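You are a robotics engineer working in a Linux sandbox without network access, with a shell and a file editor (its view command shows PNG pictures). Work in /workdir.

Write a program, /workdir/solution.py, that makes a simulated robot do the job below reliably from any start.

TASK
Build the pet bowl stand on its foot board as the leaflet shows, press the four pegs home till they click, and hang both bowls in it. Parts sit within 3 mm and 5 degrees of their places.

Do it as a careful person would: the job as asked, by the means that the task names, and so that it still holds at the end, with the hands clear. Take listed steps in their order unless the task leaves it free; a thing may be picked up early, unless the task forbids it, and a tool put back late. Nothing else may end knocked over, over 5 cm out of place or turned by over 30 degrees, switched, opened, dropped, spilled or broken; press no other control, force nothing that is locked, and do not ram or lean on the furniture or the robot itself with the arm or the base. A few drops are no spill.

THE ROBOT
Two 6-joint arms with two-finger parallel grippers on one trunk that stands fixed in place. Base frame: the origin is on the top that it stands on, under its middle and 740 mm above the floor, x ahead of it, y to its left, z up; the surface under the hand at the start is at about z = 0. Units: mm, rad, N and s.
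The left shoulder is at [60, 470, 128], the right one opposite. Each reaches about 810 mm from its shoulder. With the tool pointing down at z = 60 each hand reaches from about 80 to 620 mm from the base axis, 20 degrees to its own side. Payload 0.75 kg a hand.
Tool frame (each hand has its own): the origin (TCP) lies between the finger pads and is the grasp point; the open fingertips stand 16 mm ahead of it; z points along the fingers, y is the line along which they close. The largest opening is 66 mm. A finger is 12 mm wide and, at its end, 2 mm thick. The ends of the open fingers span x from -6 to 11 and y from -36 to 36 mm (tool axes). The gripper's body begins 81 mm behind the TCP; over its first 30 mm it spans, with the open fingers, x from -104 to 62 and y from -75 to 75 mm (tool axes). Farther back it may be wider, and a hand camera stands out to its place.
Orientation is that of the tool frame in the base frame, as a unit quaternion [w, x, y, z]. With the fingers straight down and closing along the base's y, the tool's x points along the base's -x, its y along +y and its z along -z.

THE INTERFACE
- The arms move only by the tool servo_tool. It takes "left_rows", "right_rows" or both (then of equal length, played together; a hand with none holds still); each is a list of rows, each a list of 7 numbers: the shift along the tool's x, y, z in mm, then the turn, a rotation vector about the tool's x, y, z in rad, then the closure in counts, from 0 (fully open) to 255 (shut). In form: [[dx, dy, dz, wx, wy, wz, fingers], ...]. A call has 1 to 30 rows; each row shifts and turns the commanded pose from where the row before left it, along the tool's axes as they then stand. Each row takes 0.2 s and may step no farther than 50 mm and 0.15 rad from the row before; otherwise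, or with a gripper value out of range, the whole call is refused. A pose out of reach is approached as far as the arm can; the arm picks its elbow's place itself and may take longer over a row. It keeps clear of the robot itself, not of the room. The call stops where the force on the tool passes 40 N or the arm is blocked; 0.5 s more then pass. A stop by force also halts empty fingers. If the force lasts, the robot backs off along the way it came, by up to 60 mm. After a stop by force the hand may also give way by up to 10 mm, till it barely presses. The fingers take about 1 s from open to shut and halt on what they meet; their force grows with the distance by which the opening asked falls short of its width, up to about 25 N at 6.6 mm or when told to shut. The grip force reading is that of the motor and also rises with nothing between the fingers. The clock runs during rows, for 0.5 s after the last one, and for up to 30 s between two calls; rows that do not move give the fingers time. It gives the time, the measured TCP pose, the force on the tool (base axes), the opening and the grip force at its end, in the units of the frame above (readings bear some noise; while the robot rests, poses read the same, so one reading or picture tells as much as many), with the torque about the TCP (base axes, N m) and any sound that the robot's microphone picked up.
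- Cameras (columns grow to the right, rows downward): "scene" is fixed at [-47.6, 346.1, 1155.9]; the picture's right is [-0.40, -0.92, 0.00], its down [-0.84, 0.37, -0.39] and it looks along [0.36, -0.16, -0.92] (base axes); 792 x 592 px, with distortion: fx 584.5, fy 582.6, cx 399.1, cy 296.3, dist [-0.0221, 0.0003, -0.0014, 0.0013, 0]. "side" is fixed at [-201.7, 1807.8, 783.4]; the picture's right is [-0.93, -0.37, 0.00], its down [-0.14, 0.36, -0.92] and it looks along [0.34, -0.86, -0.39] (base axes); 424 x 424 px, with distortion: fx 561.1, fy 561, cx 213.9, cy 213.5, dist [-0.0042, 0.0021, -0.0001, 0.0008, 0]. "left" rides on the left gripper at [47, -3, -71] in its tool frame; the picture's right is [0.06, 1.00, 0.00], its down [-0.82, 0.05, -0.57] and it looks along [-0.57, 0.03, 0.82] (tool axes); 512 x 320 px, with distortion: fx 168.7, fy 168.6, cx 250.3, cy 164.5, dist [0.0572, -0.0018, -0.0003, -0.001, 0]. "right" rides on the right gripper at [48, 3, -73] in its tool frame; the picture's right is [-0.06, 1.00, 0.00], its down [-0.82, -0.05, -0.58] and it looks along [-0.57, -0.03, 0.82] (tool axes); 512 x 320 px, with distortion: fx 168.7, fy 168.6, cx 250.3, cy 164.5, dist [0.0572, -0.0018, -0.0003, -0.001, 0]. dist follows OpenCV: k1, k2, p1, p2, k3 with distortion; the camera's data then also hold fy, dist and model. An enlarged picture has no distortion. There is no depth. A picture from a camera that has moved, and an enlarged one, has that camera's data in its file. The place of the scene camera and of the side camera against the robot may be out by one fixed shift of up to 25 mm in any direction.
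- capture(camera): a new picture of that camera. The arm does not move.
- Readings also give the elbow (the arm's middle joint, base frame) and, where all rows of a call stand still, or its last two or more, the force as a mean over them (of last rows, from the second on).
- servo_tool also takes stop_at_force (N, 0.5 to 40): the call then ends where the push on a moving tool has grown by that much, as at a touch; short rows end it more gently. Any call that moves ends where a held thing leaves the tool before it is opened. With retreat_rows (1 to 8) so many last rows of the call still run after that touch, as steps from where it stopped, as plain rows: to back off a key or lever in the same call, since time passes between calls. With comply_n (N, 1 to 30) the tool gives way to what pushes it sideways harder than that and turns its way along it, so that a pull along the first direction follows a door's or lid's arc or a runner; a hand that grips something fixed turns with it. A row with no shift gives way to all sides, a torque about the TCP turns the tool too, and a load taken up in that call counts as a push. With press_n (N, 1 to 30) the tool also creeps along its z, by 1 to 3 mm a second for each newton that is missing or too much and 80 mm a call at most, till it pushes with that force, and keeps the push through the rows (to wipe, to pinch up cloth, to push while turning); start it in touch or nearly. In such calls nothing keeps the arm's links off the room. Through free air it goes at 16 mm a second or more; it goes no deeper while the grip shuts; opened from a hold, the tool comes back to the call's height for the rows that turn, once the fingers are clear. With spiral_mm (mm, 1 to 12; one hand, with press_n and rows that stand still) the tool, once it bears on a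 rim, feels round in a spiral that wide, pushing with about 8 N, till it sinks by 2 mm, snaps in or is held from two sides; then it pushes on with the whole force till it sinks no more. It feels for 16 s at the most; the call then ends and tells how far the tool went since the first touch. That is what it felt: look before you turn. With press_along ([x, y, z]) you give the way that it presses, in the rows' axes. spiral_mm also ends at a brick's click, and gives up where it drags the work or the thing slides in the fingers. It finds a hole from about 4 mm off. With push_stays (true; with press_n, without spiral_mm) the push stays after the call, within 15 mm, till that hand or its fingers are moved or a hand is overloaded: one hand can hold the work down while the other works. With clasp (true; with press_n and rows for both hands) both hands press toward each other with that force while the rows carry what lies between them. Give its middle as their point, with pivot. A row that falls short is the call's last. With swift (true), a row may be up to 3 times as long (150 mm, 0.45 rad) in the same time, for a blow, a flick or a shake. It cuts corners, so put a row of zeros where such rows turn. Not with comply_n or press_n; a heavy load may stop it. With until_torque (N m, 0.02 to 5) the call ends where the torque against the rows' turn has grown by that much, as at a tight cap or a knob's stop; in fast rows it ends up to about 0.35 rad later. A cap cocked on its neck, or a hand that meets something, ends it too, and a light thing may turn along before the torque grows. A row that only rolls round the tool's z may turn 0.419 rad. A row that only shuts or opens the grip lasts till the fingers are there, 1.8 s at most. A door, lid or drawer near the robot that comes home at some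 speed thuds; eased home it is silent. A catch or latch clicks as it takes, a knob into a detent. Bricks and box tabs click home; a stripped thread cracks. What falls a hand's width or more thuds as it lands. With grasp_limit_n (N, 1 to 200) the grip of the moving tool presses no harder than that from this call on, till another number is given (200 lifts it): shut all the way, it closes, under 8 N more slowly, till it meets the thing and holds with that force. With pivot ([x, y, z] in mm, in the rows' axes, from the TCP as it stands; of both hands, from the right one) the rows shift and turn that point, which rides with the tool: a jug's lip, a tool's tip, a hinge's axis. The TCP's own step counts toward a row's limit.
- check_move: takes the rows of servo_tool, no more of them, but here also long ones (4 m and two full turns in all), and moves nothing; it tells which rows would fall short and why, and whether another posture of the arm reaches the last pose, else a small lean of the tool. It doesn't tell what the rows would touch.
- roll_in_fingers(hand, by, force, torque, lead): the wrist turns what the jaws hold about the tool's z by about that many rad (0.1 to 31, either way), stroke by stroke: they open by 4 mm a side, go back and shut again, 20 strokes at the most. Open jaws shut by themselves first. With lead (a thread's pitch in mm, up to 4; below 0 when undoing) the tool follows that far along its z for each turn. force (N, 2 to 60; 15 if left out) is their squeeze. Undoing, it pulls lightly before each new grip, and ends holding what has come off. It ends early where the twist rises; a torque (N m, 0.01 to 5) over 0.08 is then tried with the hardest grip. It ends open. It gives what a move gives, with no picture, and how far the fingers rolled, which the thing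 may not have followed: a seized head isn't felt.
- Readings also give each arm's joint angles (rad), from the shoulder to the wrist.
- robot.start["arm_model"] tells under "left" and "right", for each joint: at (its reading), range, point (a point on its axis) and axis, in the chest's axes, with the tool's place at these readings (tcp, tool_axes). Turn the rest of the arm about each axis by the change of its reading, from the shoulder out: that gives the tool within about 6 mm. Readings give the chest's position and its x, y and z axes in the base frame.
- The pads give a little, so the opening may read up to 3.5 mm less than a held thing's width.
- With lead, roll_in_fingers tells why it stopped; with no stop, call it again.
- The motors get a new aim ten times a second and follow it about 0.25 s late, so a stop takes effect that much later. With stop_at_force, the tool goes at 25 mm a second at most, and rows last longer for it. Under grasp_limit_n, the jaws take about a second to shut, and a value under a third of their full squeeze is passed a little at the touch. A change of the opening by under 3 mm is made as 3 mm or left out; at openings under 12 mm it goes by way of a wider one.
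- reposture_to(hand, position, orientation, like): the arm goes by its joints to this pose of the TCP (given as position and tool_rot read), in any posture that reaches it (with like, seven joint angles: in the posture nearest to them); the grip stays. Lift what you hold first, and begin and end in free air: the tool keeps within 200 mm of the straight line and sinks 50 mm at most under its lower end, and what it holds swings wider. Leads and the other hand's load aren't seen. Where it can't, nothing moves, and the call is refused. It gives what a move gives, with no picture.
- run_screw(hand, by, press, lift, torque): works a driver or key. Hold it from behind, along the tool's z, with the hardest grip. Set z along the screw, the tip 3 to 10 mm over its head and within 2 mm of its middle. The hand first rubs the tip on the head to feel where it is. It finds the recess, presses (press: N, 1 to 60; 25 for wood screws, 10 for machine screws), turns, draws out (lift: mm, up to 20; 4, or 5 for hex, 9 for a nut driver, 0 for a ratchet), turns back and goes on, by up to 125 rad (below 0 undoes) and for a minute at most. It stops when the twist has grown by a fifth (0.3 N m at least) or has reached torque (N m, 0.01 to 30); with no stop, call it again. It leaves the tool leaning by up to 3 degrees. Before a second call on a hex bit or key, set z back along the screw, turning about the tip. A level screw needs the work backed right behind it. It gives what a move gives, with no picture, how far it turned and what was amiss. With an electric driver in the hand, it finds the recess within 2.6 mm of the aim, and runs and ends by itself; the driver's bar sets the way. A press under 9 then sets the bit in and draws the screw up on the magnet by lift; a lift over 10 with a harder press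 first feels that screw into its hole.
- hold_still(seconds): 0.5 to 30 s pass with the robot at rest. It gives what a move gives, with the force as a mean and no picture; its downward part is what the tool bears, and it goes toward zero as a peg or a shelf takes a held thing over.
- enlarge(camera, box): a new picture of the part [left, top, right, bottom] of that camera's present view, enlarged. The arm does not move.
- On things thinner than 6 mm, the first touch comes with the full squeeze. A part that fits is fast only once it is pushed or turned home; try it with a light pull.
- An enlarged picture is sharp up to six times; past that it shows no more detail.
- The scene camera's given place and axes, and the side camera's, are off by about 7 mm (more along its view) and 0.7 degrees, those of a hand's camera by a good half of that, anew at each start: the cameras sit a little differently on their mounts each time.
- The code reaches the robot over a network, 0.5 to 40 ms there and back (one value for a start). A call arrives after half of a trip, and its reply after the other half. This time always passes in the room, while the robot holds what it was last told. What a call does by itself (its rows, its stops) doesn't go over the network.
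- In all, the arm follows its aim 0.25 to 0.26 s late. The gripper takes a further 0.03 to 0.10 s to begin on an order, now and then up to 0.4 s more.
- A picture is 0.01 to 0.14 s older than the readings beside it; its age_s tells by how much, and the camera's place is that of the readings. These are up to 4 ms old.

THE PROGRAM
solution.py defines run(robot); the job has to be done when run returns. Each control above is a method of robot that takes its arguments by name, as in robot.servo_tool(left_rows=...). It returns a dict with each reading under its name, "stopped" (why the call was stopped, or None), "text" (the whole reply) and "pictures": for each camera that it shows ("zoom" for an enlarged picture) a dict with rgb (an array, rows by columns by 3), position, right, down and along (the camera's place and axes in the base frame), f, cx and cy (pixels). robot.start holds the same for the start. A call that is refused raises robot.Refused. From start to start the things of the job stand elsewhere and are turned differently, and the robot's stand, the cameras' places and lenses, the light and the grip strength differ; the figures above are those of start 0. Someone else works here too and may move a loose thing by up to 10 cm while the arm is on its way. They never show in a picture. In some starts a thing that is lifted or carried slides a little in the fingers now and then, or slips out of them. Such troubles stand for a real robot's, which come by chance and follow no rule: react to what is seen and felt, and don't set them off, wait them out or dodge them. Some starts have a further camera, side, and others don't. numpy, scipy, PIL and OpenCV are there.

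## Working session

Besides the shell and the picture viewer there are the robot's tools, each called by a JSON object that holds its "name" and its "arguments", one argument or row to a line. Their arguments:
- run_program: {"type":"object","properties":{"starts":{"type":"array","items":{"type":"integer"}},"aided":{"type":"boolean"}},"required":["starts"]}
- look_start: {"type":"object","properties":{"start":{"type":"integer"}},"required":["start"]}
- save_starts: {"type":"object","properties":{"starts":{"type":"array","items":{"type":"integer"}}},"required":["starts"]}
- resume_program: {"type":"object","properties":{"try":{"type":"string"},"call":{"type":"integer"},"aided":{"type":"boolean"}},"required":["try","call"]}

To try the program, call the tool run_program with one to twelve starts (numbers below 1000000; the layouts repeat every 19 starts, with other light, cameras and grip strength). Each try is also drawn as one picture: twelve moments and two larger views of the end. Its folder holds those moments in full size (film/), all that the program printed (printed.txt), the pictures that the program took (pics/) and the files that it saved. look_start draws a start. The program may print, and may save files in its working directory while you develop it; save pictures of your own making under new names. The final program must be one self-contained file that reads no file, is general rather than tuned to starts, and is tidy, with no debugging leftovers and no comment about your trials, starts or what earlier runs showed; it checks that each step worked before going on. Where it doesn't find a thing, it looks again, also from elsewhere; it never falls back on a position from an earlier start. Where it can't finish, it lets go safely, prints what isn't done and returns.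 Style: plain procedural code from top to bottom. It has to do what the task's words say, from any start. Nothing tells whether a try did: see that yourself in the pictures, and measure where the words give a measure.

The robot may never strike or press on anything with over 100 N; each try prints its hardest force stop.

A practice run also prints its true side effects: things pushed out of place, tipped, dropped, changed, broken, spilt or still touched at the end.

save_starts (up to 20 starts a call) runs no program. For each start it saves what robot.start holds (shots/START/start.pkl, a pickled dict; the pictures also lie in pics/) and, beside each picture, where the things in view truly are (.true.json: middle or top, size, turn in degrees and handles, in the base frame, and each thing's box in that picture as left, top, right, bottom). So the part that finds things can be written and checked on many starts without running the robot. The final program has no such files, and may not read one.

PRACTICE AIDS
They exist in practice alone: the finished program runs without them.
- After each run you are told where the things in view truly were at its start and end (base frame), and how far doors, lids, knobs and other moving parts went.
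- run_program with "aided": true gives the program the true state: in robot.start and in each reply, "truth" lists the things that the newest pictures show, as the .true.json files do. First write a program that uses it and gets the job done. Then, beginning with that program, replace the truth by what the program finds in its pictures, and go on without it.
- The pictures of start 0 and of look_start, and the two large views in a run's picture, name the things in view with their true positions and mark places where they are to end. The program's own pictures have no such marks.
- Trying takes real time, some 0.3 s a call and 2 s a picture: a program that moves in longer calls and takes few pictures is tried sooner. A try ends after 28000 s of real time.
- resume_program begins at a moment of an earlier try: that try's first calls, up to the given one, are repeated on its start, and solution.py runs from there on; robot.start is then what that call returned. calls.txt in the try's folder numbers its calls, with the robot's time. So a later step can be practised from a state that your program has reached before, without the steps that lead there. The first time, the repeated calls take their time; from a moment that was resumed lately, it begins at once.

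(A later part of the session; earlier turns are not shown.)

{"name": "run_program", "arguments": {
  "starts": [191,193,194,195,196,198,200,201]
}}

```text
start 191: the program ran to its end; ended at 1400 s after 1359 calls; force stops 4, the hardest at 48 N; side effects: none; picture: runs/032_start191/film.png
truly, at the start (base frame, mm): foot board middle [204.0, -27.0, 12.0], turned 96.0 degrees; stand leg middle [295.0, -280.0, 15.0], turned -171.0 degrees; stand leg middle [297.0, -448.0, 15.0], turned 168.0 degrees; stand leg middle [367.0, -396.0, 15.0], turned -177.0 degrees; stand leg middle [430.0, -364.0, 15.0], turned -172.0 degrees; long rail middle [459.0, -28.0, 14.0], turned -93.0 degrees; end rail middle [171.0, 365.0, 14.0], turned -106.0 degrees; long rail middle [416.0, -5.0, 14.0], turned -87.0 degrees; end rail middle [397.0, 425.0, 14.0], turned 0.0 degrees; narrow cross rail middle [580.0, -448.0, 10.0], turned -178.0 degrees; two-hole stand top middle [395.0, 300.0, 7.0], turned 0.0 degrees; steel pet bowl middle [124.0, -301.0, 20.0], turned -8.0 degrees; steel pet bowl middle [527.0, -297.0, 20.0], turned -90.0 degrees; dark peg middle [517.0, 123.0, 25.0], turned -75.0 degrees; dark peg middle [614.0, 285.0, 7.0], turned -11.0 degrees; dark peg middle [343.0, 17.0, 7.0], turned 112.0 degrees
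truly, at the end (base frame, mm): foot board middle [205.0, -26.0, 12.0], turned 96.0 degrees; stand leg middle [287.0, -163.0, 60.0], turned 96.0 degrees; stand leg middle [254.0, 126.0, 60.0], turned -174.0 degrees; stand leg middle [123.0, 111.0, 60.0], turned -83.0 degrees; stand leg middle [155.0, -178.0, 60.0], turned 6.0 degrees; long rail middle [271.0, -19.0, 100.0], turned 97.0 degrees; end rail middle [221.0, -170.0, 100.0], turned 7.0 degrees; long rail middle [139.0, -34.0, 100.0], turned -83.0 degrees; end rail middle [189.0, 118.0, 100.0], turned -174.0 degrees; narrow cross rail middle [205.0, -26.0, 104.0], turned 7.0 degrees; two-hole stand top middle [205.0, -26.0, 121.0], turned 97.0 degrees; steel pet bowl middle [197.0, 44.0, 111.0], turned 74.0 degrees; steel pet bowl middle [213.0, -95.0, 111.0], turned -113.0 degrees; dark peg middle [254.0, 126.0, 119.0], turned 51.0 degrees; dark peg middle [123.0, 111.0, 119.0], turned -64.0 degrees; dark peg middle [287.0, -163.0, 119.0], turned -83.0 degrees
leg 2 pick missed
leg 4 pick slipped out
leg 2 pick slipped out
The stand is built and both bowls hang in it.
seated 16 cpu 123 wall 2090

start 193: the program ran to its end; ended at 719 s after 598 calls; force stops 0; side effects: stand long1 on the floor; picture: runs/032_start193/film.png
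truly, at the start (base frame, mm): foot board middle [343.0, 19.0, 12.0], turned -89.0 degrees; stand leg middle [229.0, -383.0, 15.0], turned -176.0 degrees; stand leg middle [320.0, -448.0, 15.0], turned -170.0 degrees; stand leg middle [371.0, -455.0, 15.0], turned -172.0 degrees; stand leg middle [429.0, -414.0, 15.0], turned -171.0 degrees; long rail middle [456.0, -114.0, 14.0], turned -89.0 degrees; end rail middle [429.0, 470.0, 14.0], turned 158.0 degrees; long rail middle [496.0, 2.0, 14.0], turned -91.0 degrees; end rail middle [558.0, 459.0, 14.0], turned -118.0 degrees; narrow cross rail middle [522.0, -346.0, 10.0], turned 49.0 degrees; two-hole stand top middle [395.0, 300.0, 7.0], turned 0.0 degrees; steel pet bowl middle [99.0, -173.0, 20.0], turned -169.0 degrees; steel pet bowl middle [348.0, -250.0, 20.0], turned -10.0 degrees; dark peg middle [602.0, 331.0, 7.0], turned -6.0 degrees; dark peg middle [576.0, -245.0, 7.0], turned 17.0 degrees; dark peg middle [542.0, -162.0, 7.0], turned -102.0 degrees
truly, at the end (base frame, mm): foot board middle [342.0, 20.0, 12.0], turned -89.0 degrees; stand leg middle [273.0, 164.0, 61.0], turned -89.0 degrees; stand leg middle [411.0, -124.0, 61.0], turned 91.0 degrees; stand leg middle [279.0, -126.0, 61.0], turned 1.0 degrees; stand leg middle [405.0, 166.0, 61.0], turned -179.0 degrees; long rail middle [276.0, 19.0, 100.0], turned -89.0 degrees; end rail middle [429.0, 470.0, 14.0], turned 158.0 degrees; long rail middle [368.0, 874.0, -726.0], turned -127.0 degrees; end rail middle [558.0, 459.0, 14.0], turned -118.0 degrees; narrow cross rail middle [522.0, -346.0, 10.0], turned 49.0 degrees; two-hole stand top middle [394.0, 309.0, 7.0], turned 1.0 degrees; steel pet bowl middle [99.0, -173.0, 20.0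], turned -169.0 degrees; steel pet bowl middle [348.0, -250.0, 20.0], turned -10.0 degrees; dark peg middle [602.0, 331.0, 7.0], turned -6.0 degrees; dark peg middle [576.0, -245.0, 7.0], turned 17.0 degrees; dark peg middle [542.0, -162.0, 7.0], turned -102.0 degrees
long rail 2 pick missed
long rail 2 pick missed
long rail 2 pick missed
long rail 2 pick missed
long rail 2 pick missed
long rail 2 pick missed
long rail 2 pick not there
seated 5 cpu 65 wall 687

start 194: the program ran to its end; ended at 455 s after 374 calls; force stops 0; side effects: none; picture: runs/032_start194/film.png
truly, at the start (base frame, mm): foot board middle [283.0, -15.0, 12.0], turned 91.0 degrees; stand leg middle [210.0, -451.0, 15.0], turned 179.0 degrees; stand leg middle [302.0, -460.0, 15.0], turned -168.0 degrees; stand leg middle [362.0, -436.0, 15.0], turned -159.0 degrees; stand leg middle [447.0, -461.0, 15.0], turned -136.0 degrees; long rail middle [434.0, -14.0, 14.0], turned -80.0 degrees; end rail middle [265.0, 493.0, 14.0], turned -93.0 degrees; long rail middle [501.0, 19.0, 14.0], turned -87.0 degrees; end rail middle [490.0, 487.0, 14.0], turned 158.0 degrees; narrow cross rail middle [625.0, -447.0, 10.0], turned 0.0 degrees; two-hole stand top middle [397.0, 295.0, 7.0], turned -2.0 degrees; steel pet bowl middle [274.0, -275.0, 20.0], turned -92.0 degrees; steel pet bowl middle [455.0, -271.0, 20.0], turned -95.0 degrees; dark peg middle [555.0, 165.0, 7.0], turned 16.0 degrees; dark peg middle [440.0, -178.0, 7.0], turned 133.0 degrees; dark peg middle [579.0, -319.0, 7.0], turned -42.0 degrees
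truly, at the end (base frame, mm): foot board middle [283.0, -15.0, 12.0], turned 91.0 degrees; stand leg middle [210.0, -451.0, 15.0], turned 179.0 degrees; stand leg middle [346.0, 132.0, 61.0], turned -179.0 degrees; stand leg middle [220.0, -161.0, 61.0], turned 1.0 degrees; stand leg middle [214.0, 129.0, 61.0], turned -88.0 degrees; long rail middle [434.0, -14.0, 14.0], turned -80.0 degrees; end rail middle [265.0, 493.0, 14.0], turned -93.0 degrees; long rail middle [501.0, 19.0, 14.0], turned -87.0 degrees; end rail middle [490.0, 487.0, 14.0], turned 158.0 degrees; narrow cross rail middle [625.0, -447.0, 10.0], turned 0.0 degrees; two-hole stand top middle [397.0, 295.0, 7.0], turned -2.0 degrees; steel pet bowl middle [274.0, -275.0, 20.0], turned -92.0 degrees; steel pet bowl middle [455.0, -271.0, 20.0], turned -95.0 degrees; dark peg middle [555.0, 165.0, 7.0], turned 16.0 degrees; dark peg middle [440.0, -178.0, 7.0], turned 133.0 degrees; dark peg middle [579.0, -319.0, 7.0], turned -42.0 degrees
leg 1 pick missed
leg 1 pick missed
leg 1 pick missed
leg 1 pick missed
leg 1 pick missed
leg 1 pick missed
leg 1 pick missed
seated 3 cpu 30 wall 408

start 195: the program ran to its end; ended at 284 s after 217 calls; force stops 0; side effects: none; picture: runs/032_start195/film.png
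truly, at the start (base frame, mm): foot board middle [331.0, 104.0, 12.0], turned -88.0 degrees; stand leg middle [166.0, -271.0, 15.0], turned -156.0 degrees; stand leg middle [285.0, -354.0, 15.0], turned -145.0 degrees; stand leg middle [376.0, -321.0, 15.0], turned -172.0 degrees; stand leg middle [431.0, -333.0, 15.0], turned -177.0 degrees; long rail middle [455.0, 105.0, 14.0], turned -90.0 degrees; end rail middle [177.0, 212.0, 14.0], turned -86.0 degrees; long rail middle [500.0, 105.0, 14.0], turned -88.0 degrees; end rail middle [460.0, 596.0, 14.0], turned 6.0 degrees; narrow cross rail middle [638.0, -229.0, 10.0], turned 75.0 degrees; two-hole stand top middle [441.0, 423.0, 7.0], turned 0.0 degrees; steel pet bowl middle [283.0, -164.0, 20.0], turned -92.0 degrees; steel pet bowl middle [448.0, -174.0, 20.0], turned -93.0 degrees; dark peg middle [544.0, 183.0, 25.0], turned -87.0 degrees; dark peg middle [506.0, -67.0, 7.0], turned 94.0 degrees; dark peg middle [486.0, 283.0, 7.0], turned 41.0 degrees
truly, at the end (base frame, mm): foot board middle [331.0, 104.0, 12.0], turned -88.0 degrees; stand leg middle [260.0, 246.0, 61.0], turned -88.0 degrees; stand leg middle [213.0, -424.0, 15.0], turned -161.0 degrees; stand leg middle [376.0, -321.0, 15.0], turned -172.0 degrees; stand leg middle [431.0, -333.0, 15.0], turned -177.0 degrees; long rail middle [455.0, 105.0, 14.0], turned -90.0 degrees; end rail middle [177.0, 212.0, 14.0], turned -86.0 degrees; long rail middle [500.0, 105.0, 14.0], turned -88.0 degrees; end rail middle [460.0, 596.0, 14.0], turned 6.0 degrees; narrow cross rail middle [638.0, -229.0, 10.0], turned 75.0 degrees; two-hole stand top middle [441.0, 423.0, 7.0], turned 0.0 degrees; steel pet bowl middle [283.0, -164.0, 20.0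], turned -92.0 degrees; steel pet bowl middle [448.0, -174.0, 20.0], turned -93.0 degrees; dark peg middle [544.0, 183.0, 25.0], turned -87.0 degrees; dark peg middle [526.0, -252.0, 7.0], turned 94.0 degrees; dark peg middle [486.0, 283.0, 7.0], turned 41.0 degrees
leg 4 pick not there
leg 4 pick missed
leg 4 pick missed
leg 2 pick not there
leg 3 pick no free way
leg 2 pick no free way
leg 3 pick no free way
seated 1 cpu 29 wall 248

start 196: the program ran to its end; ended at 1138 s after 1099 calls; force stops 0; side effects: none; picture: runs/032_start196/film.png
truly, at the start (base frame, mm): foot board middle [262.0, 124.0, 12.0], turned 93.0 degrees; stand leg middle [137.0, -301.0, 15.0], turned 179.0 degrees; stand leg middle [235.0, -297.0, 15.0], turned 157.0 degrees; stand leg middle [341.0, -330.0, 15.0], turned -155.0 degrees; stand leg middle [432.0, -332.0, 15.0], turned -148.0 degrees; long rail middle [431.0, 137.0, 14.0], turned -78.0 degrees; end rail middle [476.0, 543.0, 14.0], turned 6.0 degrees; long rail middle [511.0, 74.0, 14.0], turned -89.0 degrees; end rail middle [308.0, 602.0, 14.0], turned 10.0 degrees; narrow cross rail middle [632.0, -251.0, 10.0], turned 71.0 degrees; two-hole stand top middle [395.0, 400.0, 7.0], turned 0.0 degrees; steel pet bowl middle [214.0, -157.0, 20.0], turned -89.0 degrees; steel pet bowl middle [401.0, -177.0, 20.0], turned -89.0 degrees; dark peg middle [556.0, -108.0, 7.0], turned 39.0 degrees; dark peg middle [537.0, 287.0, 7.0], turned 51.0 degrees; dark peg middle [418.0, -57.0, 7.0], turned 70.0 degrees
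truly, at the end (base frame, mm): foot board middle [262.0, 124.0, 12.0], turned 93.0 degrees; stand leg middle [320.0, 273.0, 60.0], turned -177.0 degrees; stand leg middle [204.0, -24.0, 60.0], turned 3.0 degrees; stand leg middle [188.0, 265.0, 60.0], turned -87.0 degrees; stand leg middle [336.0, -17.0, 60.0], turned 93.0 degrees; long rail middle [196.0, 120.0, 100.0], turned -87.0 degrees; end rail middle [270.0, -21.0, 100.0], turned -177.0 degrees; long rail middle [328.0, 127.0, 100.0], turned 93.0 degrees; end rail middle [255.0, 269.0, 100.0], turned 3.0 degrees; narrow cross rail middle [262.0, 124.0, 104.0], turned -177.0 degrees; two-hole stand top middle [262.0, 124.0, 121.0], turned 93.0 degrees; steel pet bowl middle [258.0, 196.0, 111.0], turned 171.0 degrees; steel pet bowl middle [265.0, 53.0, 111.0], turned -117.0 degrees; dark peg middle [336.0, -17.0, 119.0], turned -81.0 degrees; dark peg middle [188.0, 265.0, 119.0], turned -120.0 degrees; dark peg middle [320.0, 273.0, 119.0], turned 22.0 degrees
The stand is built and both bowls hang in it.
seated 16 cpu 107 wall 1531

start 198: the program ran to its end; ended at 1244 s after 1167 calls; force stops 0; side effects: none; picture: runs/032_start198/film.png
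truly, at the start (base frame, mm): foot board middle [335.0, 217.0, 12.0], turned -87.0 degrees; stand leg middle [165.0, -91.0, 15.0], turned -151.0 degrees; stand leg middle [204.0, -242.0, 15.0], turned -136.0 degrees; stand leg middle [365.0, -243.0, 15.0], turned -147.0 degrees; stand leg middle [437.0, -210.0, 15.0], turned -169.0 degrees; long rail middle [139.0, 224.0, 14.0], turned -67.0 degrees; end rail middle [151.0, 637.0, 14.0], turned -6.0 degrees; long rail middle [505.0, 205.0, 14.0], turned -90.0 degrees; end rail middle [518.0, 702.0, 14.0], turned -27.0 degrees; narrow cross rail middle [566.0, -306.0, 10.0], turned 55.0 degrees; two-hole stand top middle [371.0, 513.0, 7.0], turned -3.0 degrees; steel pet bowl middle [369.0, -56.0, 20.0], turned -173.0 degrees; steel pet bowl middle [648.0, -115.0, 20.0], turned -74.0 degrees; dark peg middle [466.0, 116.0, 7.0], turned -2.0 degrees; dark peg middle [683.0, 479.0, 7.0], turned 18.0 degrees; dark peg middle [543.0, 26.0, 7.0], turned 15.0 degrees
truly, at the end (base frame, mm): foot board middle [334.0, 217.0, 12.0], turned -88.0 degrees; stand leg middle [393.0, 365.0, 60.0], turned -177.0 degrees; stand leg middle [261.0, 359.0, 60.0], turned -88.0 degrees; stand leg middle [406.0, 75.0, 60.0], turned 93.0 degrees; stand leg middle [274.0, 70.0, 60.0], turned 2.0 degrees; end rail middle [340.0, 72.0, 100.0], turned -178.0 degrees; long rail middle [400.0, 220.0, 100.0], turned 92.0 degrees; end rail middle [327.0, 362.0, 100.0], turned 2.0 degrees; narrow cross rail middle [334.0, 217.0, 104.0], turned -178.0 degrees; two-hole stand top middle [334.0, 217.0, 121.0], turned -87.0 degrees; steel pet bowl middle [336.0, 148.0, 111.0], turned 174.0 degrees; steel pet bowl middle [330.0, 288.0, 111.0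], turned -173.0 degrees; dark peg middle [274.0, 70.0, 119.0], turned -44.0 degrees; dark peg middle [406.0, 75.0, 119.0], turned 74.0 degrees; dark peg middle [393.0, 365.0, 119.0], turned 105.0 degrees; dark peg middle [261.0, 359.0, 119.0], turned 156.0 degrees
The stand is built and both bowls hang in it.
seated 16 cpu 121 wall 1702

start 200: the program ran to its end; ended at 1435 s after 1415 calls; force stops 0; side effects: none; picture: runs/032_start200/film.png
truly, at the start (base frame, mm): foot board middle [318.0, 69.0, 12.0], turned -91.0 degrees; stand leg middle [256.0, -312.0, 15.0], turned -176.0 degrees; stand leg middle [318.0, -331.0, 15.0], turned -173.0 degrees; stand leg middle [370.0, -382.0, 15.0], turned -172.0 degrees; stand leg middle [379.0, -232.0, 15.0], turned -178.0 degrees; long rail middle [438.0, 102.0, 14.0], turned -87.0 degrees; end rail middle [350.0, 506.0, 14.0], turned -43.0 degrees; long rail middle [490.0, 47.0, 14.0], turned -89.0 degrees; end rail middle [522.0, 522.0, 14.0], turned -107.0 degrees; narrow cross rail middle [489.0, -207.0, 10.0], turned 60.0 degrees; two-hole stand top middle [347.0, 350.0, 7.0], turned -3.0 degrees; steel pet bowl middle [96.0, -171.0, 20.0], turned 163.0 degrees; steel pet bowl middle [624.0, -336.0, 20.0], turned 17.0 degrees; dark peg middle [538.0, 179.0, 7.0], turned -66.0 degrees; dark peg middle [559.0, 290.0, 7.0], turned -99.0 degrees; dark peg middle [525.0, 232.0, 7.0], turned 135.0 degrees
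truly, at the end (base frame, mm): foot board middle [318.0, 70.0, 12.0], turned -91.0 degrees; stand leg middle [382.0, -77.0, 60.0], turned 89.0 degrees; stand leg middle [387.0, 214.0, 61.0], turned 179.0 degrees; stand leg middle [255.0, 216.0, 61.0], turned -91.0 degrees; stand leg middle [250.0, -74.0, 60.0], turned -1.0 degrees; long rail middle [252.0, 71.0, 100.0], turned -91.0 degrees; end rail middle [316.0, -75.0, 100.0], turned -1.0 degrees; long rail middle [385.0, 68.0, 100.0], turned 89.0 degrees; end rail middle [321.0, 215.0, 100.0], turned -1.0 degrees; narrow cross rail middle [319.0, 69.0, 104.0], turned 179.0 degrees; two-hole stand top middle [319.0, 70.0, 121.0], turned -91.0 degrees; steel pet bowl middle [322.0, 141.0, 111.0], turned -140.0 degrees; steel pet bowl middle [318.0, 1.0, 111.0], turned 17.0 degrees; dark peg middle [255.0, 216.0, 119.0], turned -144.0 degrees; dark peg middle [250.0, -74.0, 119.0], turned 159.0 degrees; dark peg middle [387.0, 214.0, 119.0], turned 64.0 degrees
top place beside its seat
top place beside its seat
The stand is built and both bowls hang in it.
seated 16 cpu 132 wall 2047

start 201: the program ran to its end; ended at 1370 s after 1343 calls; force stops 0; side effects: none; picture: runs/032_start201/film.png
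truly, at the start (base frame, mm): foot board middle [250.0, 32.0, 12.0], turned 174.0 degrees; stand leg middle [240.0, -459.0, 15.0], turned -157.0 degrees; stand leg middle [309.0, -452.0, 15.0], turned -161.0 degrees; stand leg middle [379.0, -444.0, 15.0], turned -174.0 degrees; stand leg middle [438.0, -458.0, 15.0], turned -172.0 degrees; long rail middle [456.0, 18.0, 14.0], turned -91.0 degrees; end rail middle [316.0, 434.0, 14.0], turned 173.0 degrees; long rail middle [501.0, 58.0, 14.0], turned -87.0 degrees; end rail middle [276.0, 513.0, 14.0], turned -16.0 degrees; narrow cross rail middle [564.0, -444.0, 10.0], turned -150.0 degrees; two-hole stand top middle [401.0, 297.0, 7.0], turned -1.0 degrees; steel pet bowl middle [194.0, -257.0, 20.0], turned 113.0 degrees; steel pet bowl middle [461.0, -269.0, 20.0], turned -85.0 degrees; dark peg middle [553.0, 77.0, 25.0], turned -89.0 degrees; dark peg middle [557.0, 165.0, 7.0], turned -3.0 degrees; dark peg middle [591.0, -258.0, 7.0], turned 127.0 degrees
truly, at the end (base frame, mm): foot board middle [250.0, 32.0, 12.0], turned 174.0 degrees; stand leg middle [388.0, -49.0, 60.0], turned 84.0 degrees; stand leg middle [99.0, -19.0, 60.0], turned -6.0 degrees; stand leg middle [113.0, 112.0, 60.0], turned -96.0 degrees; stand leg middle [401.0, 82.0, 60.0], turned 174.0 degrees; long rail middle [243.0, -34.0, 100.0], turned -6.0 degrees; end rail middle [106.0, 46.0, 100.0], turned -96.0 degrees; long rail middle [257.0, 97.0, 100.0], turned 174.0 degrees; end rail middle [394.0, 17.0, 100.0], turned 84.0 degrees; narrow cross rail middle [250.0, 31.0, 104.0], turned -96.0 degrees; two-hole stand top middle [250.0, 32.0, 121.0], turned -6.0 degrees; steel pet bowl middle [180.0, 38.0, 111.0], turned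 78.0 degrees; steel pet bowl middle [319.0, 25.0, 111.0], turned -136.0 degrees; dark peg middle [99.0, -19.0, 119.0], turned 176.0 degrees; dark peg middle [401.0, 82.0, 119.0], turned 97.0 degrees; dark peg middle [113.0, 112.0, 119.0], turned -98.0 degrees
top place beside its seat
top place beside its seat
top place beside its seat
peg 3 pick not there
The stand is built and both bowls hang in it.
seated 16 cpu 121 wall 1839
```

```bash
cd /workdir; ls; ls -d tries/032* 2>/dev/null || ls -d */032* ; cat tmp/lg.sh
```

```text
build.sh
pics
runs
shots
solution.py
src
start0
tmp
runs/032_start191
runs/032_start193
runs/032_start194
runs/032_start195
runs/032_start196
runs/032_start198
runs/032_start200
runs/032_start201
#!/bin/bash
# tmp/lg.sh run [from to [more]]
awk -v a=${2:-0} -v b=${3:-99999} '$1>=a && $1<=b' runs/$1/dbg.txt | grep -E "STEP|REPLY|dip|bear|feel|turned|lined| out |letgo|inspect|press|-> [a-z]|NO PLAN|LOST|Error|survey|${4:-XXX}" | sed -e "s/np.float64//; s/'//g; s/  */ /g" | cut -c1-150
```

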